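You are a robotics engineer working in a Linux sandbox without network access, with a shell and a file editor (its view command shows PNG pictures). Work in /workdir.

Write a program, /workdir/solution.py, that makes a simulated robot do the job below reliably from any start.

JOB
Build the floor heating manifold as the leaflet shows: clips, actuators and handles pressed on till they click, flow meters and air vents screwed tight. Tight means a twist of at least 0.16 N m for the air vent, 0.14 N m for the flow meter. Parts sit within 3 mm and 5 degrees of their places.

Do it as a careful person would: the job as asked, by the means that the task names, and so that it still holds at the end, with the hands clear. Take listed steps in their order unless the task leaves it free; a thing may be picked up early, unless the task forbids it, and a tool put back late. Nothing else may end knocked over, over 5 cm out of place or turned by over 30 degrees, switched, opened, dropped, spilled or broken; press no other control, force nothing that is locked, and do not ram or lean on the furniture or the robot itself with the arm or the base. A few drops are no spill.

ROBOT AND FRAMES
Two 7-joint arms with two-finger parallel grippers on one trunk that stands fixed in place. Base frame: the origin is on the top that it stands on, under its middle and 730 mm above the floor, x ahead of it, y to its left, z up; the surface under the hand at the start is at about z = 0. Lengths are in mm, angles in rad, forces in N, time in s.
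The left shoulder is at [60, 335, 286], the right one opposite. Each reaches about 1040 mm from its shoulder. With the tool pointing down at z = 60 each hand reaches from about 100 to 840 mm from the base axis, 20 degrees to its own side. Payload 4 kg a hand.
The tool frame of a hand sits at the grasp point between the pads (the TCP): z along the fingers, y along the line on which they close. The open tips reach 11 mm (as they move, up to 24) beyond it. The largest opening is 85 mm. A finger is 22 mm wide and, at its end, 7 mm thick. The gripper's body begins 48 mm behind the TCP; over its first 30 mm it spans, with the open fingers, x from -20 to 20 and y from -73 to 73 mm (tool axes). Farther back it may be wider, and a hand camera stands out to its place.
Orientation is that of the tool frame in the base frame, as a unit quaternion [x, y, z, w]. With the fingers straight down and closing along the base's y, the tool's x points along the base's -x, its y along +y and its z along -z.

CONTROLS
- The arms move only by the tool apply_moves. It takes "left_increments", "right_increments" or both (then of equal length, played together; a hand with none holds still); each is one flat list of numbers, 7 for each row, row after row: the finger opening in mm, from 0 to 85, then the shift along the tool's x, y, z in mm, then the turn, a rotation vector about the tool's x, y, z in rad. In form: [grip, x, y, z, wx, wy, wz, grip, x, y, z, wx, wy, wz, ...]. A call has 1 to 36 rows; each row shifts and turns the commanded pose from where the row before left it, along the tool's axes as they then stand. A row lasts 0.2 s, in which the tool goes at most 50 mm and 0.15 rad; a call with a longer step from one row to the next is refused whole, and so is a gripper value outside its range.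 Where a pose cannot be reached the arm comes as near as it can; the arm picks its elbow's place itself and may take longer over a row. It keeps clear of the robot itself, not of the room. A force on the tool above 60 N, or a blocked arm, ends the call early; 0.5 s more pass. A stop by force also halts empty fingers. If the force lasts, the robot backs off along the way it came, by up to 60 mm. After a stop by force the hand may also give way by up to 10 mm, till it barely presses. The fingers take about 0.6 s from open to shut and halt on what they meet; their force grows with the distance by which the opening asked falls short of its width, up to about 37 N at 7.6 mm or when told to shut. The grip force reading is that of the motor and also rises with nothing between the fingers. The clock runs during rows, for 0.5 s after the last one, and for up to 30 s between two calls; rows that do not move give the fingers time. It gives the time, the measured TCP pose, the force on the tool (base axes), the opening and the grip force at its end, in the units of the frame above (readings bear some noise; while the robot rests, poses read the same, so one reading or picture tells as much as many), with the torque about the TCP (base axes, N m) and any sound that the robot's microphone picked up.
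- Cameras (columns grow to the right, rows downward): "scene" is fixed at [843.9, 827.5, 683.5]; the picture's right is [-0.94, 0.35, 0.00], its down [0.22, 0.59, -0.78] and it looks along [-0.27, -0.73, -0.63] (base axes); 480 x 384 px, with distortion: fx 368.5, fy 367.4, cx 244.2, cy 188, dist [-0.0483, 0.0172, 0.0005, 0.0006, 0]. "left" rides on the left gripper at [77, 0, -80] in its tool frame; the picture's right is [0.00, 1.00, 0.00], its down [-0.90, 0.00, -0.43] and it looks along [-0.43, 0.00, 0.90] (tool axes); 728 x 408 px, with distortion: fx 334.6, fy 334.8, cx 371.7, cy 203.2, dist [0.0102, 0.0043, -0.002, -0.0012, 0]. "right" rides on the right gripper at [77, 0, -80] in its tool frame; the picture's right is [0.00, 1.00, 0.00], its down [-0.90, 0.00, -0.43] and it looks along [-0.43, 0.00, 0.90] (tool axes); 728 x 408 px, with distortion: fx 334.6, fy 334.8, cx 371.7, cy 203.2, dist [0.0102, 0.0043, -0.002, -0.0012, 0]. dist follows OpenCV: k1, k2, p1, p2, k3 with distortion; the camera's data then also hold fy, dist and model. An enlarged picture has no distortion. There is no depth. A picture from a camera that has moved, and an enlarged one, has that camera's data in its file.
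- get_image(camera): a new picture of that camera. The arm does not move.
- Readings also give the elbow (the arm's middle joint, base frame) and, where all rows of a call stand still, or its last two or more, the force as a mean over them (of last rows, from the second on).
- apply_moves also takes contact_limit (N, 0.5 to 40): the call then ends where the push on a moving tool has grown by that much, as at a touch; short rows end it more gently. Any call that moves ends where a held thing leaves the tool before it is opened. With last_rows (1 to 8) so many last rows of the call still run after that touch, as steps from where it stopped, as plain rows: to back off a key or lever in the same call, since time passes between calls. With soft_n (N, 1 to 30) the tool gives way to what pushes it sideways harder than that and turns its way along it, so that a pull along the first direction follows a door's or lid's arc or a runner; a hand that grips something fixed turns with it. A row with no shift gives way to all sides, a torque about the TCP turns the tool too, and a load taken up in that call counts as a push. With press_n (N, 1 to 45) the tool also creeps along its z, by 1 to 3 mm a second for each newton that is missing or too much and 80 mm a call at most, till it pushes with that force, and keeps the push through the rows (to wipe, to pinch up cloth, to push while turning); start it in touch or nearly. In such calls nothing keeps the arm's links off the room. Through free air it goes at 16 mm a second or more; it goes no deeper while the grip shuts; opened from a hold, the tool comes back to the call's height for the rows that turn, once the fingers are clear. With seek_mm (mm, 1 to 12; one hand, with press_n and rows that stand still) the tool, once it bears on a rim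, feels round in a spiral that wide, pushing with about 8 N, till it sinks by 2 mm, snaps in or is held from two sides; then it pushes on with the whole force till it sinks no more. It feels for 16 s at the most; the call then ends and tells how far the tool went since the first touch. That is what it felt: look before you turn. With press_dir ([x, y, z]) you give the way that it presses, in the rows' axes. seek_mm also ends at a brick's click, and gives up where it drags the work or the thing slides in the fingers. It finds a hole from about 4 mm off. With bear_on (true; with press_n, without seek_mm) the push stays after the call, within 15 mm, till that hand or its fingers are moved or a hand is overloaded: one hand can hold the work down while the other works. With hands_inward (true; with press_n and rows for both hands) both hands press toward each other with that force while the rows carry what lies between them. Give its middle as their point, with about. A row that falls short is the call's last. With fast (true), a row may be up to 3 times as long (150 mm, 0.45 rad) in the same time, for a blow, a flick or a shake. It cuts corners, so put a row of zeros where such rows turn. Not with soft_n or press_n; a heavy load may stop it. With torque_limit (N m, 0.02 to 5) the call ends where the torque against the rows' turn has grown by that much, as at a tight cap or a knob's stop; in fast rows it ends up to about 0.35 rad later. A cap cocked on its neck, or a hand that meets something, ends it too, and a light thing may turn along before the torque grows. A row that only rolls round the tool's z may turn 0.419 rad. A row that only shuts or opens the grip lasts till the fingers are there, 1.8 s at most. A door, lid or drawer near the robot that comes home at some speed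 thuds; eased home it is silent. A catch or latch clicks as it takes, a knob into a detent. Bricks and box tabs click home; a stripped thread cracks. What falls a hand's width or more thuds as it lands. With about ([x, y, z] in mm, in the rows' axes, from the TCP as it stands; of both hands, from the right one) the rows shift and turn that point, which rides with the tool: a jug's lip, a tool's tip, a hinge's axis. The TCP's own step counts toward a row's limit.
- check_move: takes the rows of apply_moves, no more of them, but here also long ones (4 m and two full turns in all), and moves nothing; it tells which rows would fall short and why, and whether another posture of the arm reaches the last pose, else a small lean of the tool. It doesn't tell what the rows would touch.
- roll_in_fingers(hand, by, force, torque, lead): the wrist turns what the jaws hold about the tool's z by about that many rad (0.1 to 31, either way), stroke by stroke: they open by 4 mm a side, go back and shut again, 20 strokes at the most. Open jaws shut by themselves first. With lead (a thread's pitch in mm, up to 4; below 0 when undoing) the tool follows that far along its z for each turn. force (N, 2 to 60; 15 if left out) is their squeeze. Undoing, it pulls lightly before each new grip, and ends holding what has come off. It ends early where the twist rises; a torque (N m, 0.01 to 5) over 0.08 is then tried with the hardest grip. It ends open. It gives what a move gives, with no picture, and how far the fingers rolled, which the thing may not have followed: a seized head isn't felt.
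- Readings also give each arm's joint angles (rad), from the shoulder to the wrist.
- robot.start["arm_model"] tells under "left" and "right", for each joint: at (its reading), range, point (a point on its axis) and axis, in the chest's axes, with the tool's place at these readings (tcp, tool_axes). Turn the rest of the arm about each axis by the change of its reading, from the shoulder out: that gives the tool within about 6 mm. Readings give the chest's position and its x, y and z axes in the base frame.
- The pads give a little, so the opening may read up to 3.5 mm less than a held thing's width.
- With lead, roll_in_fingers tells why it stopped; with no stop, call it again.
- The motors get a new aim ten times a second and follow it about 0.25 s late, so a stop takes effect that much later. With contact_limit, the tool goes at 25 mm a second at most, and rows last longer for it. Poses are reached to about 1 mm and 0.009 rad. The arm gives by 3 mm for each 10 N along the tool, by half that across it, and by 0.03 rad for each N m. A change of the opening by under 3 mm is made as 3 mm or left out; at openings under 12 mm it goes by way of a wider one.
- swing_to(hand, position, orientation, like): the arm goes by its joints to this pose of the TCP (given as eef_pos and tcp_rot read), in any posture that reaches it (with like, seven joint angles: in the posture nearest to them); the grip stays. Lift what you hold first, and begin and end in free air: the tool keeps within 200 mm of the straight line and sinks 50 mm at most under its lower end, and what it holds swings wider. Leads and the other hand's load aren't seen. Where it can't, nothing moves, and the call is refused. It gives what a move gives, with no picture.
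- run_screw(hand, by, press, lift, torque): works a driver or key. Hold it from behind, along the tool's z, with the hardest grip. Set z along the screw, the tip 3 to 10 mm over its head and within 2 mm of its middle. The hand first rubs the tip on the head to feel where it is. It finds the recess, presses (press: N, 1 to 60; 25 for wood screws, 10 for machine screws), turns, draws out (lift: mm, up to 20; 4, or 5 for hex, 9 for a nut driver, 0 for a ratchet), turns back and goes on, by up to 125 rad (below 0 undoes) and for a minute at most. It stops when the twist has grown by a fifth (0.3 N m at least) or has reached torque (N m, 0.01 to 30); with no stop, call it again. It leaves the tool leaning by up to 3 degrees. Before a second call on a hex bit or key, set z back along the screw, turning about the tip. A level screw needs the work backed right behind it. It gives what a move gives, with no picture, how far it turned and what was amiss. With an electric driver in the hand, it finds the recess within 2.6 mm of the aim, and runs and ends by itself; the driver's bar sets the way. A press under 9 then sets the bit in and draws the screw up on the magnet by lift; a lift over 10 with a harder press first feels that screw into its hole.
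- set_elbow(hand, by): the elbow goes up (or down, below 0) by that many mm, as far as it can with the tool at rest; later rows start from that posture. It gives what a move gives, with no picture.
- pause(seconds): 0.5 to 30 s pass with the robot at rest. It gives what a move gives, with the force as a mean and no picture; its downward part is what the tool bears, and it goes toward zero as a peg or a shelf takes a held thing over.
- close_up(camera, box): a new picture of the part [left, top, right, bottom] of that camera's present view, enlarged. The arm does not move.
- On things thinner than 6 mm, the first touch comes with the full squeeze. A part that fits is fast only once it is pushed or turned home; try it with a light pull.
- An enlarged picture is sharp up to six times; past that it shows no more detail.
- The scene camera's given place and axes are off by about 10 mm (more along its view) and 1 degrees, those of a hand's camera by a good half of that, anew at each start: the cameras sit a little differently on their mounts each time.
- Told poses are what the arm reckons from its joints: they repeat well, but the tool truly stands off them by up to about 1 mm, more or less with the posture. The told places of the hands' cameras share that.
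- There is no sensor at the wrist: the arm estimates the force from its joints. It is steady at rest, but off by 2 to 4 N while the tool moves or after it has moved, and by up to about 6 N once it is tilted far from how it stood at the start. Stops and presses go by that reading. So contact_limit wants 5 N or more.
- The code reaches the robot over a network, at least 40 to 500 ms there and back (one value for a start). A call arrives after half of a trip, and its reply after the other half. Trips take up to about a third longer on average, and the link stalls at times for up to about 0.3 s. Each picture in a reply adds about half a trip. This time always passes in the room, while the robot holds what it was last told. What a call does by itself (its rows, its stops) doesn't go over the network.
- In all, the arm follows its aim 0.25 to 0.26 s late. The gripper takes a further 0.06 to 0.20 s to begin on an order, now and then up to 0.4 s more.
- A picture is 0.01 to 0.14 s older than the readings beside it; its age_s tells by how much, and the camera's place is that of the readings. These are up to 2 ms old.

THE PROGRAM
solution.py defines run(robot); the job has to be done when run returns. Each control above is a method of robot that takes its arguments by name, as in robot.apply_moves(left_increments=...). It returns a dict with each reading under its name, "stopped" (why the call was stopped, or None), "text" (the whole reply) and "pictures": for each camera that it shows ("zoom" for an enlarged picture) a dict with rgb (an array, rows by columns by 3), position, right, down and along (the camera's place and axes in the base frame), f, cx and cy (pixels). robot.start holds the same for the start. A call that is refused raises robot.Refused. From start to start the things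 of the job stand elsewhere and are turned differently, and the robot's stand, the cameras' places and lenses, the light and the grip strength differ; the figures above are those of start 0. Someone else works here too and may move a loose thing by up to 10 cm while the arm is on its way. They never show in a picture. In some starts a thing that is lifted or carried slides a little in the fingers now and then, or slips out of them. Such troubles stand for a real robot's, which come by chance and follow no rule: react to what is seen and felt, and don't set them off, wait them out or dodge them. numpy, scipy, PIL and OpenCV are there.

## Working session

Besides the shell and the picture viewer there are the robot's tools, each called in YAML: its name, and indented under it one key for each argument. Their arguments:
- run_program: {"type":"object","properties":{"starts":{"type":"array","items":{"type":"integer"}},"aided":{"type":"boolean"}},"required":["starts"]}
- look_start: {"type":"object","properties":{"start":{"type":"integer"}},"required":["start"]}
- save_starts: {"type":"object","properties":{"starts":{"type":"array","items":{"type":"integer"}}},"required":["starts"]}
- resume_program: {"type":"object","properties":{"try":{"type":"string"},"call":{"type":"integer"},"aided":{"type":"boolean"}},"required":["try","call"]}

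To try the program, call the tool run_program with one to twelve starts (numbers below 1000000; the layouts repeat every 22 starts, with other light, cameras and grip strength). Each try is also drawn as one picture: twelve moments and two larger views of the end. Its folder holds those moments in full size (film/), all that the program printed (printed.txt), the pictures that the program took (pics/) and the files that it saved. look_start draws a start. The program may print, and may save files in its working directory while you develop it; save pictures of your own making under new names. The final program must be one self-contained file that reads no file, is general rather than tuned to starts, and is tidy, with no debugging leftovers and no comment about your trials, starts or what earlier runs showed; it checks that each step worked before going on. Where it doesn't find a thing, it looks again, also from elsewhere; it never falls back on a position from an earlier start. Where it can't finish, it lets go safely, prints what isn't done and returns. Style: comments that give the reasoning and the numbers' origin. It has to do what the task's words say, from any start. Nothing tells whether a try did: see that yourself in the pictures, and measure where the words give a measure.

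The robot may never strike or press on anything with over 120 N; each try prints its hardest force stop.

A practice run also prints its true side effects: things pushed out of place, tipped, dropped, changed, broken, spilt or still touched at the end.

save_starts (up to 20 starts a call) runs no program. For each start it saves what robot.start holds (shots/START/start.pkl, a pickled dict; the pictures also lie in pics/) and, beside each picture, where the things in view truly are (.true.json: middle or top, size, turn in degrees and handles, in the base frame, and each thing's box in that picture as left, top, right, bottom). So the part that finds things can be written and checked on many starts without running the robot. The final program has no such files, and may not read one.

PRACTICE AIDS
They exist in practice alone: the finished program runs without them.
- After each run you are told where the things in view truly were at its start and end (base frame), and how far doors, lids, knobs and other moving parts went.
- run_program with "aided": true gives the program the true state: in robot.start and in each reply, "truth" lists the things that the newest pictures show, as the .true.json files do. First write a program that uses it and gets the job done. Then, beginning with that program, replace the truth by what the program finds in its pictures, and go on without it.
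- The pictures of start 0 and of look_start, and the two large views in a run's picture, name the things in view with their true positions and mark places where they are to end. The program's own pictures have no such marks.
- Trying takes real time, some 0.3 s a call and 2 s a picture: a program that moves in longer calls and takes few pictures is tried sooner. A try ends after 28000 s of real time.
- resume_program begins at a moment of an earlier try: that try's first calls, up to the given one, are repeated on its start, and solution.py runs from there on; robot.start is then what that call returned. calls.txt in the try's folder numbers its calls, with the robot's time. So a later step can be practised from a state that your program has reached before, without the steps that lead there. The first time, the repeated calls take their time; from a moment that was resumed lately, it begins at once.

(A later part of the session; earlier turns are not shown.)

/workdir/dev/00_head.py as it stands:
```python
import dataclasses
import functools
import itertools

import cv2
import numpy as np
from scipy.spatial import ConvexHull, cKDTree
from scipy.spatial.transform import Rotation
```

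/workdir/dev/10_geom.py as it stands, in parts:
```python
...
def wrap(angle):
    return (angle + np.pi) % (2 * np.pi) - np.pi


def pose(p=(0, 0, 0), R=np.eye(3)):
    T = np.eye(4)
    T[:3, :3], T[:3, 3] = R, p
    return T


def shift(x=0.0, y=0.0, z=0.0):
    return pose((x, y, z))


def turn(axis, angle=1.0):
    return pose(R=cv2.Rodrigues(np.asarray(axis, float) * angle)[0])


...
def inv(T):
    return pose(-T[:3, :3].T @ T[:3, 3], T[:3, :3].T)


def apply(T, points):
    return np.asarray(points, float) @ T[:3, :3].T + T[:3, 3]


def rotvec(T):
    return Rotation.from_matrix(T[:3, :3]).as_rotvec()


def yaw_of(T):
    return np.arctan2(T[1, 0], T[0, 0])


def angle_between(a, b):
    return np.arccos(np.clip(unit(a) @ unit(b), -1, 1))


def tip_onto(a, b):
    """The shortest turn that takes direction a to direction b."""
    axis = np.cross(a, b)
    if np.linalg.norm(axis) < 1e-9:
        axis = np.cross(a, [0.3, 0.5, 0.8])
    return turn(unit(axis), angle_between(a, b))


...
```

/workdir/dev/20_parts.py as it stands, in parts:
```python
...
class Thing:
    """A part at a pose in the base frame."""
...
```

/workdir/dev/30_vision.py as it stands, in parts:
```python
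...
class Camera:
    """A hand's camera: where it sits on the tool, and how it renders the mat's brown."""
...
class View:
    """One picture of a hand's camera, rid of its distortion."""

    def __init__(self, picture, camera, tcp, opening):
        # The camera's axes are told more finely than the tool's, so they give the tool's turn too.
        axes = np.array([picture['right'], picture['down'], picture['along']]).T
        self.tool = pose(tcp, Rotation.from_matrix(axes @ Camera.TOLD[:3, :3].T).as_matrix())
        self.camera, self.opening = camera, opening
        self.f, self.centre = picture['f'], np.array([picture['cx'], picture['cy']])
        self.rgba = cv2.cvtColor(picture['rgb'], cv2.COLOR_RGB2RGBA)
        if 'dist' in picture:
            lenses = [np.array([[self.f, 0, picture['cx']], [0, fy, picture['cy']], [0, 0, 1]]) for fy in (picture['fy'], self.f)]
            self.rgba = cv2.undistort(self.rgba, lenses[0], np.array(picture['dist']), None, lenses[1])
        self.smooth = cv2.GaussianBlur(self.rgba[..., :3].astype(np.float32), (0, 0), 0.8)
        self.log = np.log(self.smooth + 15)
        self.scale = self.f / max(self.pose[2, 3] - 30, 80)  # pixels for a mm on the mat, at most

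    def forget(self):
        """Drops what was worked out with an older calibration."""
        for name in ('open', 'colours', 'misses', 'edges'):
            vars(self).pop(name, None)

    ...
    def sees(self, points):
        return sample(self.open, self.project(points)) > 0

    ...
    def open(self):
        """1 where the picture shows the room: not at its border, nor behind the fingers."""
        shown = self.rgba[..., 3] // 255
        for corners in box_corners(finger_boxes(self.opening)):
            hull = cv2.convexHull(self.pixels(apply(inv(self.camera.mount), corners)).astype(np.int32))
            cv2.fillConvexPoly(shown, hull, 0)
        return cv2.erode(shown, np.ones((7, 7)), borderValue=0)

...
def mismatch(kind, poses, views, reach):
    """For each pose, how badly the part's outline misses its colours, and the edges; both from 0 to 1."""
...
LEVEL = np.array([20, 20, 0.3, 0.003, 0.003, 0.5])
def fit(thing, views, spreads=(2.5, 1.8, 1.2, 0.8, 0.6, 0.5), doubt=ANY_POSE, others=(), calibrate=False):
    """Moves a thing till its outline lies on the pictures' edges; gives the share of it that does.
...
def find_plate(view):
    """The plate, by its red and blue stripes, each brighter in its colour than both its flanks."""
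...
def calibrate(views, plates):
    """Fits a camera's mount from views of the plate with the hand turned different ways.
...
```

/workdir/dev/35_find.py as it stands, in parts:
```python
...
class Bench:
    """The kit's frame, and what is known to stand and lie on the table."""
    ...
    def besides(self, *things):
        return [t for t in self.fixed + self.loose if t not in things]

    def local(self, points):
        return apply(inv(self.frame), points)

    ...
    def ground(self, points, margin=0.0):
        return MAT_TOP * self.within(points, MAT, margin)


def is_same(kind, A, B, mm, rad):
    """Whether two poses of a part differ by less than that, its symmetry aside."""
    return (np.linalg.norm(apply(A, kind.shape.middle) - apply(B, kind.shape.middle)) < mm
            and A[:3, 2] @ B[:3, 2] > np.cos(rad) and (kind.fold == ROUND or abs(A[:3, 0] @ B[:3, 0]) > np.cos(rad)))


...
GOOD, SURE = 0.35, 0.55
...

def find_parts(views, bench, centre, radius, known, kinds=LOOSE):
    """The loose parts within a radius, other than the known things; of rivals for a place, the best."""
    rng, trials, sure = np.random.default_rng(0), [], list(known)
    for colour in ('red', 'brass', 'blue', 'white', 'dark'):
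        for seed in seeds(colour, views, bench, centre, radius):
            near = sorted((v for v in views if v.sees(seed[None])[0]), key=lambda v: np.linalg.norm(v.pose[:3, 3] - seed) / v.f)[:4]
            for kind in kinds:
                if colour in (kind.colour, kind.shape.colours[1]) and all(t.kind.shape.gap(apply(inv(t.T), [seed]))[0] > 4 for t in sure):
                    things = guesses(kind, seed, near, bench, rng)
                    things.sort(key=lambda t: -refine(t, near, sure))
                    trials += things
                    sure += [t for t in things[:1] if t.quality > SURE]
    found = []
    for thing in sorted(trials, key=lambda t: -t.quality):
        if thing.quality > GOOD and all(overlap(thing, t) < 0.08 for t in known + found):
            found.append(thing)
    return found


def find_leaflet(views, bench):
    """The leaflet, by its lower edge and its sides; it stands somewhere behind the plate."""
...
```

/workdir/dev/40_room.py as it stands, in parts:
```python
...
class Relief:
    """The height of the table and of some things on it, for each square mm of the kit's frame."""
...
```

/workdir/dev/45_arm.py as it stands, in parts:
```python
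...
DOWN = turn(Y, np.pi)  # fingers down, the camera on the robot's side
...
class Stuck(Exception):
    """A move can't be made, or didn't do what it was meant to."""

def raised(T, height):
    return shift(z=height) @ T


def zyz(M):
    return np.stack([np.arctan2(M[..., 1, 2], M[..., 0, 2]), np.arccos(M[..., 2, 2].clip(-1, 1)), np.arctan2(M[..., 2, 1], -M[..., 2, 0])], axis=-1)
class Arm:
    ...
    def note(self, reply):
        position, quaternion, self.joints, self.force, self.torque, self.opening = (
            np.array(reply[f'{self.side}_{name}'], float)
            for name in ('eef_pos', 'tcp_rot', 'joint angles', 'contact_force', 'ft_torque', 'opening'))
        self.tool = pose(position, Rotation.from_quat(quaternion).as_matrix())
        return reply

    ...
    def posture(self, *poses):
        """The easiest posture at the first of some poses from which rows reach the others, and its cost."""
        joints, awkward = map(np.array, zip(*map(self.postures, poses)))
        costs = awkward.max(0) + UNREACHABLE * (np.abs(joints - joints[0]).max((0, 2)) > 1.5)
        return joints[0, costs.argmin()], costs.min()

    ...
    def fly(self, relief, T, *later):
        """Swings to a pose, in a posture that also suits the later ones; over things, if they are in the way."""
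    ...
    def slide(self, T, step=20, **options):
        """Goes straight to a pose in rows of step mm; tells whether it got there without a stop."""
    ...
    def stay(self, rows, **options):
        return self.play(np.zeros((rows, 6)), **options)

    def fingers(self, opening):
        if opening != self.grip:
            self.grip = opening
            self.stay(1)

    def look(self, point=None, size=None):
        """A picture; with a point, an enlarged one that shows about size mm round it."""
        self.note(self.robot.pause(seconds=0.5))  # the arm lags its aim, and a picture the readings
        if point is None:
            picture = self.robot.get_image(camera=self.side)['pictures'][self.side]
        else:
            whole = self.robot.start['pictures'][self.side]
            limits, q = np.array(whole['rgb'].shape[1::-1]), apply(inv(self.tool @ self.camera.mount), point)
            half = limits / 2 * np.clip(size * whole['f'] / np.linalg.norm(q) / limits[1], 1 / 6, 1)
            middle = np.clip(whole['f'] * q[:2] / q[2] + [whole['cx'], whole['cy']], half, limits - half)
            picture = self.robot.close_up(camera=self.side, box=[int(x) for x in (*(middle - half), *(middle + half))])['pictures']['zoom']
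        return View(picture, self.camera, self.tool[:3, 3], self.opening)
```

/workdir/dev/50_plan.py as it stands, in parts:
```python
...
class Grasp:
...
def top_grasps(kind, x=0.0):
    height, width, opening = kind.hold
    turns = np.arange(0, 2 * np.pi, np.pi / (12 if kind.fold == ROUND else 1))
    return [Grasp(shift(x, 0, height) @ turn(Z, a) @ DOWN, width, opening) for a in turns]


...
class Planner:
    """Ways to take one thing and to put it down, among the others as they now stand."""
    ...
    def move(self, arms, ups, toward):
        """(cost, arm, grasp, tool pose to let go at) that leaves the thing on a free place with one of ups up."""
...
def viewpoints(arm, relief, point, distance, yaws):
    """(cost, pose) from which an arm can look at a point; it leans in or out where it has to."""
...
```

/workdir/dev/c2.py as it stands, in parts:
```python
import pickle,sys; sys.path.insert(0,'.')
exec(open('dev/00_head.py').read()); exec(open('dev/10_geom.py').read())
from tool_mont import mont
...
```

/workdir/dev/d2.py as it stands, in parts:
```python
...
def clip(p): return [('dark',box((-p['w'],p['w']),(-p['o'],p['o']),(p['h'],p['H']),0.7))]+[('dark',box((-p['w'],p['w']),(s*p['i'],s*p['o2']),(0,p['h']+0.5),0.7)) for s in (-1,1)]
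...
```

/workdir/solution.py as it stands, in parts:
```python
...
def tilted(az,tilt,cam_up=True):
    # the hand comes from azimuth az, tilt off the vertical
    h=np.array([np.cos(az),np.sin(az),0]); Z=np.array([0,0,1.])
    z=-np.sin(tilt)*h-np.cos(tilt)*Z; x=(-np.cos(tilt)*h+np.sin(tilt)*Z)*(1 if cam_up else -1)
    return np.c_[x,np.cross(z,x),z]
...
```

```bash
cd /workdir; python3 - <<'E'
s=open('dev/30_vision.py').read()
s=s.replace("def __init__(self, picture, camera, tcp, opening):","def __init__(self, picture, camera, tcp, opening, distance=None):")
s=s.replace("self.scale = self.f / max(self.pose[2, 3] - 30, 80)  # pixels for a mm on the mat, at most","self.scale = self.f / (distance or max(self.pose[2, 3] - 30, 80))  # pixels for a mm on what it shows, at most")
open('dev/30_vision.py','w').write(s)
s=open('dev/45_arm.py').read()
a=s.index("    def look(")
s=s[:a]+'''    def look(self, point=None, size=None):
        """A picture; with a point, an enlarged one that shows about size mm round it."""
        self.note(self.robot.pause(seconds=0.5))  # the arm lags its aim, and a picture the readings
        if point is None:
            return View(self.robot.get_image(camera=self.side)['pictures'][self.side], self.camera, self.tool[:3, 3], self.opening)
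        whole = self.robot.start['pictures'][self.side]
        limits, q = np.array(whole['rgb'].shape[1::-1]), apply(inv(self.tool @ self.camera.mount), point)
        half = limits / 2 * np.clip(size * whole['f'] / q[2] / limits[1], 1 / 6, 1)
        middle = np.clip(whole['f'] * q[:2] / q[2] + [whole['cx'], whole['cy']], half, limits - half)
        reply = self.robot.close_up(camera=self.side, box=[int(x) for x in (*(middle - half), *(middle + half))])
        return View(reply['pictures']['zoom'], self.camera, self.tool[:3, 3], self.opening, 0.9 * q[2])
'''
open('dev/45_arm.py','w').write(s)
s=open('dev/40_room.py').read()
s+='''

class Unseen:
    """Stands in for the relief till the table has been seen: the leaflet, its tallest thing, may be anywhere."""

    @staticmethod
    def rise(T, points):
        return LEAFLET.shape.corners[:, 2].max() - apply(T, points)[:, 2].min()
'''
open('dev/40_room.py','w').write(s)
s=open('dev/35_find.py').read()
s=s.replace('''def find_parts(views, bench, centre, radius, known, kinds=LOOSE):
    """The loose parts within a radius, other than the known things; of rivals for a place, the best."""
    rng, trials, sure = np.random.default_rng(0), [], list(known)
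''','''def find_parts(views, bench, centre, radius, known, kinds=LOOSE, rivals=()):
    """The loose parts within a radius, other than the known things; of rivals for a place, the best."""
    rng, trials, sure = np.random.default_rng(0), list(rivals), list(known)
''')
s+='''

def find_bar(colour, views, bench):
    """A bar on its rests, which stand in front of the plate and along it."""
    kind = BARS[colour]
    poses = bench.frame @ np.array([shift(x, y, BAR_ON_RESTS) for x in range(-30, 31, 6) for y in range(-230, -99, 4)])
    colours, edges = mismatch(kind, poses, views, 8)
    bars = [Thing(kind, poses[i]) for i in np.argsort(colours + edges)[:4]]
    return max(bars, key=lambda bar: refine(bar, views, doubt=LEVEL))


def settle(thing, bench):
    """Takes out what a fit leaves loose: a part that nearly rests on level ground does, and a round one has any spin."""
    kind = thing.kind
    ups = np.vstack([Z, -Z, *kind.sides])
    if kind.fold == ROUND:
        thing.T = thing.T @ turn(Z, np.arctan2(thing.T[2, 1], thing.T[2, 0]))
    up = ups[(ups @ thing.T[2, :3]).argmax()]
    middle = shift(*thing.middle)
    T = middle @ tip_onto(thing.T[:3, :3] @ up, Z) @ inv(middle) @ thing.T
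    corners = apply(T, kind.shape.corners)
    gap = corners[:, 2].min() - bench.ground(thing.middle)
    if up @ thing.T[2, :3] > np.cos(0.08) and abs(gap) < 2:
        thing.T = raised(T, -gap)
'''
open('dev/35_find.py','w').write(s)
s=open('dev/45_arm.py').read()
s=s.replace('''def raised(T, height):
    return shift(z=height) @ T


''','')
open('dev/45_arm.py','w').write(s)
s=open('dev/10_geom.py').read()
s=s.replace('''def turn(axis''','''def raised(T, height):
    return shift(z=height) @ T


def turn(axis''')
open('dev/10_geom.py','w').write(s)
E
cat > dev/60_job.py <<'E'
# ---------------------------------------------------------------------------------------------
# The job.
# ---------------------------------------------------------------------------------------------

@dataclasses.dataclass
class Seat:
    """Where a part goes: on which bar, how far along it, and how high its underside is over the bar's top."""

    kind: Kind
    bar: str
    x: float
    height: float

    def __str__(self):
        return f'{self.kind.name} at {self.x:.0f} mm on the {BARS[self.bar].name}'


SEATS = ([Seat(CLIP, bar, x, -22.3) for bar in BAR_Y for x in (-SADDLE_X, SADDLE_X)]
         + [Seat(METER, 'red', x, 4) for x in PORTS_X]
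         + [Seat(VENT, bar, VENT_X, 4) for bar in BAR_Y]
         + [Seat(ACTUATOR, 'blue', x, 4) for x in PORTS_X]
         + [Seat(HANDLES[bar], bar, SPINDLE_X, 6) for bar in BAR_Y]
         + [Seat(THERMOMETERS[bar], bar, POCKET_X, 3) for bar in BAR_Y])


class Job:
    def __init__(self, robot):
        self.robot, self.bench = robot, None
        self.arms = [Arm(robot, 'left'), Arm(robot, 'right')]
        self.busy = list(self.arms)  # the arms that aren't parked
        self.bars_to_do, self.to_do = list(BAR_Y), list(SEATS)

    # ----- Moving about -----

    def relief(self):
        return Relief(self.bench, self.bench.besides()) if self.bench and self.bench.bars else Unseen

    def park(self, arm):
        """Takes an arm up and out to its own side."""
        if arm in self.busy:
            yaw = np.clip(arm.sign * wrap(yaw_of(arm.aim @ DOWN) - arm.sign * 2.5) + 2.5, 0.5, 4) * arm.sign
            arm.fly(self.relief(), shift(380, 560 * arm.sign, 330) @ turn(Z, yaw) @ DOWN)
            self.busy.remove(arm)

    def use(self, arm):
        for other in self.arms:
            if other is not arm:
                self.park(other)
        self.busy = [arm]
        return arm

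    def hover(self, arm, relief, T, least=45):
        """Goes to above a pose, where the hand and its load are clear of all that is near."""
        top = raised(T, max(relief.rise(T, arm.points) + 14, least))
        self.use(arm).fly(relief, top, T)
        return top[2, 3] - T[2, 3]

    # ----- Looking -----

    def view(self, arm, point, distance, yaw):
        relief, options = self.relief(), []
        for off in (0, -0.3, 0.3, -0.6, 0.6, -1, 1):
            options += [(cost + 2 * abs(off), T) for cost, T in viewpoints(arm, relief, point, distance, [yaw + off])]
        if not options:
            raise Stuck('a place is out of sight')
        self.use(arm).fly(relief, min(options, key=lambda option: option[0])[1])
        return arm.look()

    def views_round(self, arm, x, y, distance, quarters):
        """Pictures of a place in the kit's frame, with the hand turned outward by so many quarter turns."""
        point, ahead = apply(self.bench.frame, (x, y, MAT_TOP)), yaw_of(self.bench.frame) - np.pi / 2
        return [self.view(arm, point, distance, ahead + arm.sign * quarter * np.pi / 2) for quarter in quarters]

    def survey(self):
        """Finds the plate, calibrates the cameras on it, and finds all the rest."""
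        for arm in self.arms:
            arm.slide(raised(arm.aim, max(330 - arm.aim[2, 3], 1)))
        wide, plates = {}, []
        for arm in self.arms:
            places = ((480, 0), (480, 220 * arm.sign), (480, -180 * arm.sign), (640, 0), (330, 0))
            sightings = (find_plate(self.view(arm, np.array([x, y, 0]), 460, 0.4 * arm.sign)) for x, y in places)
            plate = plates[0] if plates else next(filter(None, sightings), None)
            if not plate:
                raise Stuck('the plate is nowhere to be seen')
            self.bench = Bench(plate)
            views = self.views_round(arm, 0, -40, 430, (0, 1, 2))
            seen = [(view, plate) for view in views if (plate := find_plate(view))]
            if len(seen) < 2:
                raise Stuck('the plate shows too badly to calibrate on')
            plate, _ = calibrate(*zip(*seen))
            wide[arm] = views + self.views_round(arm, 330 * arm.sign, -20, 430, (3, 2, 1, 0))
            close = [self.views_round(arm, x * arm.sign, -40, 230, [quarter])[0] for x, quarter in ()]
            fit(plate, wide[arm] + close, (3, 2, 2, 1.5, 1, 0.8, 0.6, 0.5), LEVEL, calibrate=True)
            plates.append(plate)
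        views = sum(wide.values(), [])
        for view in views:
            view.forget()
        fit(plates[0], views, doubt=LEVEL)
        self.bench = bench = Bench(plates[0])
        bench.furniture.append(find_leaflet(views, bench)[0])
        middle = [view for arm in self.arms for view in wide[arm][:3]]
        bench.bars = {colour: find_bar(colour, middle, bench) for colour in BAR_Y}
        for arm in self.arms:
            self.update(wide[arm][3:], apply(bench.frame, (400 * arm.sign, 0, 0)), 350)
        self.update(middle, bench.frame[:3, 3], 280)
        # Now that nothing is in doubt below, closer pictures settle how each camera is tilted.
        for arm in self.arms[::-1]:
            close = [self.views_round(arm, x * arm.sign, -30, 220, [quarter])[0] for x, quarter in ((110, 0.5), (-60, 2))]
            fit(Thing(PLATE, bench.plate.T), wide[arm] + close, (1.5, 1, 0.8, 0.6, 0.5), LEVEL, calibrate=True)

    def update(self, views, centre, radius, doubted=()):
        """Brings what is known of the loose parts near a point up to date from new pictures.

        Parts that are still plainly where they were stay; the doubted ones must also beat other poses.
        """
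        bench = self.bench
        near = [t for t in bench.loose if np.linalg.norm((t.middle - centre)[:2]) < radius and sum(v.sees(t.middle[None])[0] for v in views) > 1]
        for thing in near:
            refine(thing, [v for v in views if v.sees(thing.middle[None])[0]], bench.besides(thing))
        rivals = [t for t in near if t.quality < SURE or t in doubted]
        bench.loose = [t for t in bench.loose if t not in rivals]
        kinds = list(dict.fromkeys(seat.kind for seat in self.to_do))
        found = find_parts(views, bench, centre, radius, bench.besides(), kinds, rivals)
        for thing in near + found:
            settle(thing, bench)
        # There are no more parts than seats; of more, the least sure are gone from there or never were.
        things = sorted(bench.loose + found, key=lambda t: -t.quality)
        bench.loose = [t for kind in kinds for t in [t for t in things if t.kind is kind][:1 + sum(s.kind is kind for s in self.to_do)]]

    def inspect(self, point, doubted=(), radius=110):
        """Looks closely at a place from three sides."""
        relief, views = self.relief(), []
        options = {arm: viewpoints(arm, relief, point, 200, np.radians(np.arange(0, 360, 30))) for arm in self.arms}
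        arm = min(self.arms, key=lambda arm: sum(sorted([cost for cost, _ in options[arm]] + [9] * 16)[:16]) - 6 * (arm in self.busy))
        if not options[arm]:
            raise Stuck('a place is out of sight')
        self.use(arm).fingers(85)
        for _ in range(3):
            def cost(option):
                apart = [angle_between((option[1] @ Camera.TOLD)[:3, 2], view.pose[:3, 2]) for view in views]
                return option[0] + 0.1 * np.abs(arm.posture(option[1])[0] - arm.joints).sum() + 8 * sum(max(0.75 - a, 0) for a in apart)

            arm.fly(relief, min(options[arm], key=cost)[1])
            views.append(arm.look())
        self.update(views, point, radius, doubted)

    def search(self, kind, thorough):
        """Looks for a missing part, over the whole table."""
        def found():
            return any(t.kind is kind for t in self.bench.loose)

        places = [(x, y, 330, 230) for x in (330, -330, 0, -560) for y in (-130, 110)] if thorough else [(x, -20, 400, 350) for x in (330, -360, 0)]
        for x, y, distance, radius in places:
            point = apply(self.bench.frame, (x, y, 0))
            arm = min(self.arms, key=lambda arm: np.linalg.norm(point - arm.shoulder))
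            self.use(arm).fingers(85)
            with contextlib.suppress(Stuck):
                self.update(self.views_round(arm, x, y, distance, (0, 1, 2, 3)), point, radius)
            if found():
                return True
        return False

    # ----- Taking and putting down -----

    def take(self, arm, thing, grasp):
        relief = self.relief()
        self.use(arm).fingers(grasp.opening)
        height = self.hover(arm, relief, thing.T @ grasp.tool)
        # A last look, in the posture of the grasp, takes out the arm's own error and shows if the part was moved.
        seen = Thing(thing.kind, thing.T)
        refine(seen, [arm.look(thing.middle, 2 * thing.kind.shape.radius + 50)], self.bench.besides(thing), doubt=LEVEL)
        if seen.quality < GOOD or not is_same(thing.kind, seen.T, thing.T, 4, 0.15):
            raise Stuck(f'the {thing.kind.name} is not where it was')
        thing.T = seen.T
        T = thing.T @ grasp.tool
        arm.slide(raised(T, height))
        if not arm.slide(T, 2.5, contact_limit=8) and arm.tool[2, 3] > T[2, 3] + 1.5:
            raise Stuck(f'the hand met something on its way down to the {thing.kind.name}')
        arm.fingers(0)
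        if abs(arm.opening - grasp.width) > 3.5:
            arm.fingers(grasp.opening)
            raise Stuck(f'the fingers missed the {thing.kind.name}')
        arm.load, arm.grasp = Thing(thing.kind, inv(grasp.tool)), grasp
        self.bench.loose = [t for t in self.bench.loose if t is not thing]
        arm.slide(raised(arm.aim, height), 8)

    def check_load(self, arm):
        """Looks whether the part still sits in the fingers as it was taken; if it slid, notes how it sits now."""
        load = arm.load
        if arm.opening < arm.grasp.width - 3.5:
            arm.load = None
            raise Stuck(f'the {load.kind.name} slipped out of the fingers')
        view = arm.look(apply(arm.tool, load.middle), 2 * load.kind.shape.radius + 25)
        view.tool = np.eye(4)
        seen = Thing(load.kind, load.T)
        refine(seen, [view], doubt=np.array([3, 0.5, 3, 0.01, 0.15, 0.01]))
        if seen.quality > GOOD and not is_same(load.kind, seen.T, load.T, 2, 0.06):
            load.T = seen.T

    def put_down(self, arm, T):
        """Sets the load down on the table, with the tool at about T."""
        goal = T @ arm.load.T
        height = self.hover(arm, self.relief(), T, 30)
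        self.check_load(arm)
        T = goal @ inv(arm.load.T)
        arm.slide(raised(T, height))
        if arm.slide(raised(T, 12), 2.5, contact_limit=8):
            arm.slide(raised(T, -3), 0.8, contact_limit=5)
        if arm.tool[2, 3] > T[2, 3] + 5:
            raise Stuck(f'something is in the way of the {arm.load.kind.name}')
        thing = Thing(arm.load.kind, arm.tool @ arm.load.T)
        thing.quality = SURE
        self.let_go(arm, height + 20)
        settle(thing, self.bench)
        self.bench.loose.append(thing)
        return thing

    def let_go(self, arm, height):
        arm.fingers(arm.grasp.opening)
        arm.load = None
        arm.slide(raised(arm.aim, height), 8)

    def fetch(self, seat):
        """Gets a part for a seat into a hand, upright and held from above; gives that arm."""
        bench, kind, home = self.bench, seat.kind, self.home(seat)
        spot = home[:3, 3]
        for _ in range(12):
            things = [t for t in bench.loose if t.kind is kind]
            if not things:
                if not (self.search(kind, False) or self.search(kind, True)):
                    raise Stuck(f'no {kind.name} is to be found')
                continue
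            thing = min(things, key=lambda t: self.effort(t, home))
            if thing is not self.inspected:
                where = thing.middle
                self.inspect(where, [thing])
                self.inspected = min((t for t in bench.loose if t.kind is kind), key=lambda t: np.linalg.norm(t.middle - where), default=None)
                thing = self.inspected
                if not thing or np.linalg.norm(thing.middle - where) > 40:
                    self.inspected = None
                    continue
            self.inspected = None
            planner = Planner(bench, thing)
            picks = self.top_picks(planner, home)
            if picks:
                _, arm, grasp = picks[0]
                self.take(arm, thing, grasp)
                return arm
            plan = planner.move(self.arms, Z, spot) or planner.move(self.arms, kind.sides, spot)
            if not plan:
                raise Stuck(f'there is no way to take the {kind.name}')
            _, arm, grasp, T = plan
            self.take(arm, thing, grasp)
            self.put_down(arm, T)
        raise Stuck(f'no {kind.name} could be stood up')

    inspected = None

    def top_picks(self, planner, home):
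        kind = planner.thing.kind
        if planner.thing.tilt > 0.5:
            return []
        reach = {arm: min(arm.cost(raised(T, 60), T) for T in self.tools_at(kind, home)) for arm in self.arms}
        return planner.picks(self.arms, top_grasps(kind), lambda arm, grasp: reach[arm])

    @staticmethod
    def tools_at(kind, home):
        """The two poses in which a hand holds a part at its place, closing across the bar."""
        return [home @ shift(z=kind.hold[0]) @ turn(Z, a) @ DOWN for a in (0, np.pi)]

    def effort(self, thing, home):
        """About how hard a part is to get at."""
        planner = Planner(self.bench, thing)
        if self.top_picks(planner, home):
            return -thing.quality
        plan = planner.move(self.arms, Z, home[:3, 3])
        return (plan[0] if plan else 30 + thing.tilt) + 20 * max(SURE - thing.quality, 0)

    # ----- Fitting -----

    def home(self, seat):
        return self.bench.bars[seat.bar].T @ shift(seat.x, 0, seat.height)

    def lay_bar(self, colour):
        bench = self.bench
        bar, home = bench.bars[colour], bench.frame @ shift(0, BAR_Y[colour], BAR_IN_SADDLES)
        # The valve puts the bar's balance 28 mm off its middle.
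        options = [(arm.cost(bar.T @ g.tool, raised(home @ g.tool, 80), home @ g.tool), arm, g) for arm in self.arms for g in top_grasps(bar.kind, -28)]
        _, arm, grasp = min(options, key=lambda option: option[0])
        self.take(arm, bar, grasp)
        del bench.bars[colour]
        T = home @ grasp.tool
        arm.slide(shift(*(T - arm.aim)[:3, 3] * [0, 0, 1]) @ raised(arm.aim, 75), 10)
        arm.slide(raised(T, 75), 15)
        arm.slide(raised(T, 25), 5, contact_limit=10)
        arm.slide(raised(T, -4), 1.5, contact_limit=8)
        if arm.tool[2, 3] > T[2, 3] + 3:
            raise Stuck(f'the {bar.kind.name} does not go into its saddles')
        self.let_go(arm, 70)
        bar.T = home
        bench.bars[colour] = bar
        refine(bar, [arm.look()], doubt=LEVEL)

    def mount(self, arm, seat):
        bench, kind, load = self.bench, seat.kind, arm.load
        load.T = inv(top_grasps(kind)[0].tool)  # the same, but for the part's symmetry
        home = self.home(seat)
        T = min(self.tools_at(kind, home), key=lambda T: arm.cost(raised(T, 60), T) + 0.1 * np.abs(arm.posture(T)[0] - arm.joints).sum())
        spin = inv(home) @ T @ load.T
        height = self.hover(arm, self.relief(), T, 30)
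        self.check_load(arm)
        bar = Thing(BARS[seat.bar], bench.bars[seat.bar].T)
        refine(bar, [arm.look(home[:3, 3], 150)], bench.fitted + [Thing(kind, arm.tool @ load.T)], doubt=np.array([1.5, 1.5, 0.3, 0.002, 0.002, 0.004]), spreads=(1.5, 1, 0.7, 0.5, 0.5))
        home = bar.T @ shift(seat.x, 0, seat.height)
        T = home @ spin @ inv(load.T)
        arm.slide(raised(T, height))
        arm.slide(raised(T, -2), 1, contact_limit=5)
        gap = arm.tool[2, 3] - T[2, 3]
        if kind in (METER, VENT):
            self.screw(arm, T, gap)
        elif kind not in THERMOMETERS.values():
            self.press(arm, T, gap)
        self.let_go(arm, height + 20)
        bench.fitted.append(Thing(kind, self.home(seat)))

    def press(self, arm, T, gap):
        if gap > 3:
            arm.stay(3, press_n=10, seek_mm=4)
        for force in (20, 32, 45):
            if 'snap' in str(arm.stay(5, press_n=force).get('heard')):
                break
        arm.stay(3, press_n=2)

    def screw(self, arm, T, gap):
        for _ in range(3):
            reply = arm.note(self.robot.roll_in_fingers(hand=arm.side, by=31, force=20, torque=0.25, lead=1.5))
            arm.aim = arm.tool
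            if reply['stopped']:
                break

    def work(self):
        if not self.bench:
            self.survey()
        for colour in list(self.bars_to_do):
            self.lay_bar(colour)
            self.bars_to_do.remove(colour)
        for seat in list(self.to_do):
            self.mount(self.fetch(seat), seat)
            self.to_do.remove(seat)


def run(robot):
    Job(robot).work()
E
sed -i '1i import contextlib' dev/00_head.py
cat > dev/90_dev.py <<'E'
# ======== development harness ========
import pickle, time, traceback
np.set_printoptions(precision=1, suppress=True, linewidth=200)
LOG = open('log.txt', 'w', buffering=1); CALLS = [0]; VIEWS = []; JOB = [None]; PICS = [0]
def log(*a): print(*a, file=LOG)
KINDS = {k.name: k for k in [*LOOSE, *BARS.values(), PLATE, WOODWORK, LEAFLET, TRUNK]}
def pack(ts): return [(t.kind.name, t.T.tolist(), float(t.quality)) for t in ts]
def unpack(ts):
    out = []
    for n, T, q in ts:
        out.append(Thing(KINDS[n], np.array(T))); out[-1].quality = q
    return out
def desc(t):
    b = JOB[0].bench
    return '%s%s t%d q%.2f' % (t.kind.name, b.local(t.middle) if b else '', np.degrees(t.tilt), t.quality)
class Spy:
    def __init__(s, r): s.r = r; s.start = r.start; s.Refused = r.Refused
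    def __getattr__(s, name):
        def call(**kw):
            CALLS[0] += 1
            d = getattr(s.r, name)(**kw)
            side = kw.get('hand') or ('left' if 'left_increments' in kw else 'right' if 'right_increments' in kw else None)
            opts = {k: v for k, v in kw.items() if k not in ('left_increments', 'right_increments', 'hand', 'position', 'orientation', 'like')}
            shut = name == 'apply_moves' and len(kw[side + '_increments']) == 7 and kw[side + '_increments'][0] == 0 and not any(kw[side + '_increments'])
            if side and (opts or d['stopped'] or d.get('heard') or shut):
                b = JOB[0].bench; p = np.array(d[side + '_eef_pos'])
                extra = ' | '.join(l for l in d['text'].split('\n') if not l.startswith(('left', 'right', 'clock', 'chest', 'truth')))
                extra = 'STOP' if 'force on the tool changed' in extra and 'heard' not in extra else extra[:420]
                log('   #%d' % CALLS[0], name[:5], side[0], opts, b.local(p) if b else p, 'F', np.array(d[side + '_contact_force']), 'Mz %.2f' % d[side + '_ft_torque'][2], 'w', d[side + '_opening'], extra)
            return d
        return call
def wrap_method(cls, name, before=None, after=None):
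    f = getattr(cls, name)
    def g(*a, **k):
        if before: before(*a, **k)
        r = f(*a, **k)
        if after: after(r, *a, **k)
        return r
    setattr(cls, name, g)
def state(j):
    b = j.bench
    return dict(cams=[(a.camera.mount.tolist(), a.camera.mat.tolist()) for a in j.arms], grips=[a.grip for a in j.arms], busy=[j.arms.index(a) for a in j.busy],
                furniture=pack(b.furniture), bars={c: pack([t]) for c, t in b.bars.items()}, fitted=pack(b.fitted), loose=pack(b.loose),
                bars_to_do=list(j.bars_to_do), to_do=[SEATS.index(s) for s in j.to_do], calls=CALLS[0],
                loads=[a.load and (pack([a.load]), (a.grasp.tool.tolist(), a.grasp.width, a.grasp.opening)) for a in j.arms])
def restore(j, S):
    for a, (m, mat), g, l in zip(j.arms, S['cams'], S['grips'], S['loads']):
        a.camera.mount, a.camera.mat, a.grip = np.array(m), np.array(mat), g
        if l: a.load = unpack(l[0])[0]; a.grasp = Grasp(np.array(l[1][0]), *l[1][1:])
    j.busy = [j.arms[i] for i in S['busy']]; f = unpack(S['furniture']); j.bench = b = Bench(f[0]); b.furniture = f
    b.bars = {c: unpack(t)[0] for c, t in S['bars'].items()}; b.fitted = unpack(S['fitted']); b.loose = unpack(S['loose'])
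    j.bars_to_do = S['bars_to_do']; j.to_do = [SEATS[i] for i in S['to_do']]; CALLS[0] = S['calls']
def checkpoint(j, what):
    log('== #%d %s (cpu %.0f, pics %d)' % (CALLS[0], what, time.process_time(), PICS[0]))
    with open('states.txt', 'a') as f: f.write(repr(state(j)) + '\n')
def saw(v, arm, *a, **k):
    PICS[0] += 1; v.tag = CALLS[0]
    with open('views.pkl', 'ab') as f:
        pickle.dump(dict(tag=v.tag, side=arm.side, tool=v.tool, opening=float(v.opening), f=v.f, centre=v.centre, scale=v.scale, mount=arm.camera.mount, mat=arm.camera.mat,
                         png=cv2.imencode('.png', v.rgba)[1].tobytes()), f)
def record(what, views, things, **more):
    with open('fits.pkl', 'ab') as f: pickle.dump(dict(what=what, tags=[v.tag for v in views], things=pack(things), **more), f)
wrap_method(Arm, 'look', after=saw)
wrap_method(Job, 'survey', after=lambda r, j: log('survey', j.bench.frame[:3, 3], '%.1f' % np.degrees(yaw_of(j.bench.frame)), [desc(t) for t in [*j.bench.bars.values(), j.bench.furniture[-1]]], '\n  ' + '; '.join(map(desc, j.bench.loose))))
wrap_method(Job, 'lay_bar', before=lambda j, c: checkpoint(j, 'bar ' + c))
wrap_method(Job, 'fetch', before=lambda j, s: checkpoint(j, 'fetch %s' % s))
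wrap_method(Job, 'mount', before=lambda j, a, s: checkpoint(j, 'mount %s' % s))
def updated(r, j, views, centre, radius, *a):
    near = [t for t in j.bench.loose if np.linalg.norm((t.middle - centre)[:2]) < radius]
    record('update', views, near, centre=centre)
    if radius < 200: log('  #%d update' % CALLS[0], j.bench.local(centre)[:2], '; '.join(map(desc, sorted(near, key=lambda t: np.linalg.norm(t.middle - centre)))))
wrap_method(Job, 'update', after=updated)
wrap_method(Job, 'take', before=lambda j, a, t, g: log('  take', a.side[0], desc(t), 'w%d/%d c%.1f lean %d z %.1f' % (g.width, g.opening, g.cost, np.degrees(angle_between((t.T @ g.tool)[:3, 2], -Z)) * np.sign((t.T @ g.tool)[2, 0]), (t.T @ g.tool)[2, 3])))
wrap_method(Job, 'put_down', before=lambda j, a, T: log('  put', j.bench.local(T[:3, 3]), 'lean %d' % (np.degrees(angle_between(T[:3, 2], -Z)) * np.sign(T[2, 0])), 'tilt %d' % np.degrees(Thing(a.load.kind, T @ a.load.T).tilt)))
_refine = refine
def refine(thing, views, others=(), **o):
    T0 = thing.T; m0 = thing.middle; q = _refine(thing, views, others, **o)
    if len(views) == 1 and 'doubt' in o:
        inhand = np.allclose(views[0].tool, np.eye(4)); K = np.eye(4) if inhand else JOB[0].bench.frame
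        record('hand' if inhand else 'one', views, [thing], before=T0)
        log('   #%d %s %s q%.2f' % (CALLS[0], 'hand' if inhand else 'see', thing.kind.name, q), (thing.middle - m0) @ K[:3, :3], np.degrees(rotvec(thing.T @ inv(T0))))
    return q
def run(robot):
    j = JOB[0] = Job(Spy(robot))
    try:
        if RESUME: restore(j, RESUME)
        EXTRA(j)
    except Exception:
        log(traceback.format_exc()[-1200:]); print(traceback.format_exc()[-300:])
    log('== end #%d cpu %.0f pics %d' % (CALLS[0], time.process_time(), PICS[0]))
def EXTRA(j): j.work()
RESUME = None
E
cat > build.py <<'E'
"""build.py [final] | [RUN CALL] [extra.py]"""
import sys,glob,ast
a=sys.argv[1:]
parts=[open(f).read().strip('\n') for f in sorted(glob.glob('dev/[0-8][0-9]_*.py'))]
s=parts[0]+'\n\n'+'\n\n\n'.join(parts[1:])+'\n'
if a[:1]!=['final']:
    s+='\n\n'+open('dev/90_dev.py').read()
    for x in a:
        if x.endswith('.py'): s+=open(x).read()
    if a and not a[0].endswith('.py'):
        S=[l for l in open(f'runs/{a[0]}/states.txt') if f"'calls': {a[1]}," in l][-1]
        s+='RESUME = '+S
open('solution.py','w').write(s); compile(s,'s','exec'); print(len(s.split('\n')),'lines')
E
cat > dev/e1.py <<'E'
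def EXTRA(j):
    del j.to_do[5:]
    j.to_do += [s for s in SEATS[5:]]
    j.survey()
    for c in list(j.bars_to_do):
        j.lay_bar(c); j.bars_to_do.remove(c)
    for seat in SEATS[:5]:
        j.mount(j.fetch(seat), seat); j.to_do.remove(seat)
E
sed -i 's/^        self.load = None  # what.*/        self.load = self.grasp = None  # what the fingers hold, posed in the tool'"'"'s frame, and how they took it/' dev/45_arm.py
python3 build.py dev/e1.py
```

```text
1706 lines
```

run_program:
  starts: [0]

```text
start 0: the program ran to its end; ended at 223 s after 95 calls; force stops 0; side effects: mf bar red is still touched; picture: runs/014_start0/film.png
truly, at the start (base frame, mm): flow bar middle [582.0, 40.0, 52.0], turned 90.0 degrees; dial thermometer middle [642.0, 383.0, 36.0], turned 90.0 degrees; return bar middle [648.0, 40.0, 52.0], turned 90.0 degrees; dial thermometer middle [642.0, 313.0, 36.0], turned 90.0 degrees; saddle clip middle [623.0, -399.0, 22.0], turned 18.0 degrees; saddle clip middle [692.0, -388.0, 9.0], turned 155.0 degrees; saddle clip middle [593.0, -297.0, 24.0], turned -21.0 degrees; saddle clip middle [672.0, -190.0, 24.0], turned 29.0 degrees; flow meter middle [333.0, 303.0, 11.0], turned 172.0 degrees; flow meter middle [508.0, 519.0, 11.0], turned -48.0 degrees; flow meter middle [421.0, 269.0, 26.0], turned -43.0 degrees; flow meter middle [412.0, 416.0, 26.0], turned -175.0 degrees; air vent middle [554.0, 279.0, 30.0], turned -159.0 degrees; air vent middle [477.0, 402.0, 30.0], turned -158.0 degrees; loop actuator middle [485.0, -222.0, 40.0], turned 90.0 degrees; loop actuator middle [497.0, -413.0, 19.0], turned -87.0 degrees
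truly, at the end (base frame, mm): flow bar middle [405.0, 41.0, 64.0], turned 90.0 degrees; dial thermometer middle [642.0, 383.0, 36.0], turned 90.0 degrees; return bar middle [648.0, 40.0, 52.0], turned 90.0 degrees; dial thermometer middle [642.0, 313.0, 36.0], turned 90.0 degrees; saddle clip middle [623.0, -399.0, 22.0], turned 18.0 degrees; saddle clip middle [692.0, -388.0, 9.0], turned 155.0 degrees; saddle clip middle [593.0, -297.0, 24.0], turned -22.0 degrees; saddle clip middle [672.0, -190.0, 24.0], turned 29.0 degrees; flow meter middle [333.0, 303.0, 11.0], turned 172.0 degrees; flow meter middle [508.0, 519.0, 11.0], turned -48.0 degrees; flow meter middle [421.0, 269.0, 26.0], turned -43.0 degrees; flow meter middle [412.0, 416.0, 26.0], turned -175.0 degrees; air vent middle [554.0, 279.0, 30.0], turned -159.0 degrees; air vent middle [477.0, 402.0, 30.0], turned -158.0 degrees; loop actuator middle [485.0, -222.0, 40.0], turned 90.0 degrees; loop actuator middle [497.0, -413.0, 19.0], turned -87.0 degrees
3, in EXTRA
    j.lay_bar(c); j.bars_to_do.remove(c)
    ~~~~~~~~~^^^
  File "solution.py", line 1641, in g
    r = f(*a, **k)
  File "solution.py", line 1548, in lay_bar
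    raise Stuck(f'the {bar.kind.name} does not go into its saddles')
<run_path>.Stuck: the flow bar does not go into its saddles
```

```bash
cd /workdir; cat > lg.sh <<'E'
d=${1:-$(ls -d /workdir/runs/* | tail -1)}; echo $d; cut -c1-${W:-330} $d/log.txt
E
W=1500 sh lg.sh | head -20; wc -l dev/[0-9]*.py
```

```text
/workdir/runs/014_start0
survey [453.2  68.4   0. ] 90.0 ['flow bar[ -28.5 -128.3   51.8] t0 q0.55', 'return bar[ -28.7 -194.6   51.6] t0 q0.55', 'leaflet[-87.7 237.4 132. ] t0 q0.00'] 
  clip[-466.7 -170.    20.6] t159 q0.67; clip[-257.6 -218.5   24. ] t90 q0.64; clip[-456.  -240.     6.2] t90 q0.59; clip[-365.3 -140.2   24. ] t90 q0.53; flow meter[347.8  41.2  26.3] t96 q0.82; flow meter[201.4  33.9  26.3] t96 q0.75; flow meter[451.3 -54.9  11.3] t96 q0.69; flow meter[237.8 121.1   7.1] t96 q0.67; air vent[333.7 -23.   30. ] t89 q0.69; air vent[ 211.7 -100.4   30. ] t90 q0.62; actuator[-289.6  -31.1   40. ] t0 q0.78; actuator[-234.7   43.2   34. ] t90 q0.69; actuator[-481.5  -43.4   19. ] t90 q0.69; actuator[-374.2   65.3   34. ] t89 q0.66; red handle[-270.6 -125.9   23.5] t90 q0.70; blue handle[-360.1 -228.1   22.9] t90 q0.80; red thermometer[-558.8  263.    25.1] t87 q0.44; red thermometer[-510.1  258.6    0.6] t47 q0.38
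== #81 bar red (cpu 28, pics 19)
  take l flow bar[ -28.5 -128.3   51.8] t0 q0.55 w30/48 c0.0 lean 0 z 61.8
   #87 see flow bar q0.62 [-0.4 -0.2  0.2] [ 0.1 -0.  -0.1]
   #89 apply l {'contact_limit': 8} [ -28.4 -128.2   61.2] F [ 0.4  2.  -0.3] Mz 0.01 w 48.5 
   #90 apply l {} [ -28.5 -128.4   61.3] F [-0.2  1.6  1. ] Mz 0.04 w 30.0 
   #94 apply l {'contact_limit': 10} [-28.3  48.2  97.5] F [-0.2  1.7 -4.9] Mz 0.11 w 30.0 
   #95 apply l {'contact_limit': 8} [-28.1  48.1  78.7] F [-0.1  1.7 -4.2] Mz 0.01 w 30.0 STOP
Traceback (most recent call last):
  File "solution.py", line 1692, in run
    EXTRA(j)
    ~~~~~^^^
  File "solution.py", line 1703, in EXTRA
    j.lay_bar(c); j.bars_to_do.remove(c)
    ~~~~~~~~~^^^
  File "solution.py", line 1641, in g
    r = f(*a, **k)
  File "solution.py", line 1548, in lay_bar
    9 dev/00_head.py
```

```bash
cd /workdir; ls runs/014_start0/film; tail -12 runs/014_start0/calls.txt; grep -n "bar" runs/010_start0/log.txt runs/010_start0/printed.txt 2>/dev/null| cut -c1-220 | head -20; grep -n "def run" -A32 runs/010_start0/solution.py | tail -34 | cut -c1-200
```

```text
00_0s.png
01_11s.png
02_27s.png
03_39s.png
04_61s.png
05_79s.png
06_99s.png
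07_111s.png
08_131s.png
09_168s.png
10_202s.png
11_223s.png
84 200.6 s swing_to
85 201.6 s swing_to
86 202.7 s pause
87 202.7 s close_up
88 203.7 s apply_moves
89 208.0 s apply_moves
90 209.7 s apply_moves
91 211.4 s apply_moves
92 213.0 s apply_moves
93 215.9 s apply_moves
94 218.7 s apply_moves
95 222.8 s apply_moves
96:def run(robot):
97-    st={'d':robot.start}
98-    L=Arm(robot,'left',st); R=Arm(robot,'right',st)
99-    fly(R,[450,-350,300],down(-0.5))
100-    for x0,x1 in ((582.5,406),(648.5,502)):
101-        fly(L,[x0,40,200],down(np.pi/2))
102-        rep(L,L.go([x0,40,110],down(np.pi/2),grip=48),'pre')
103-        rep(L,L.go([x0,40,62],contact_limit=8),'down')
104-        rep(L,still(L,1,0),'shut')
105-        rep(L,L.go(L.p+[0,0,70],step=15),'lift')
106-        rep(L,still(L,3),'still')
107-        robot.get_image(camera='scene')
108-        rep(L,L.go([x1,40,132],down(np.pi/2),step=25),'over')
109-        rep(L,L.go([x1,40,95],down(np.pi/2),step=25),'above')
110-        rep(L,L.go([x1,40,66],contact_limit=8,step=4),'seat')
111-        rep(L,still(L,3),'still')
112-        rep(L,L.go(L.p+[0,0,-1]),'dn1')
113-        rep(L,still(L,1,48),'open')
114-        rep(L,L.go(L.p+[0,0,90]),'up')
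115-        robot.get_image(camera='left')
116-    fly(L,[450,350,300],down(0.5))
```

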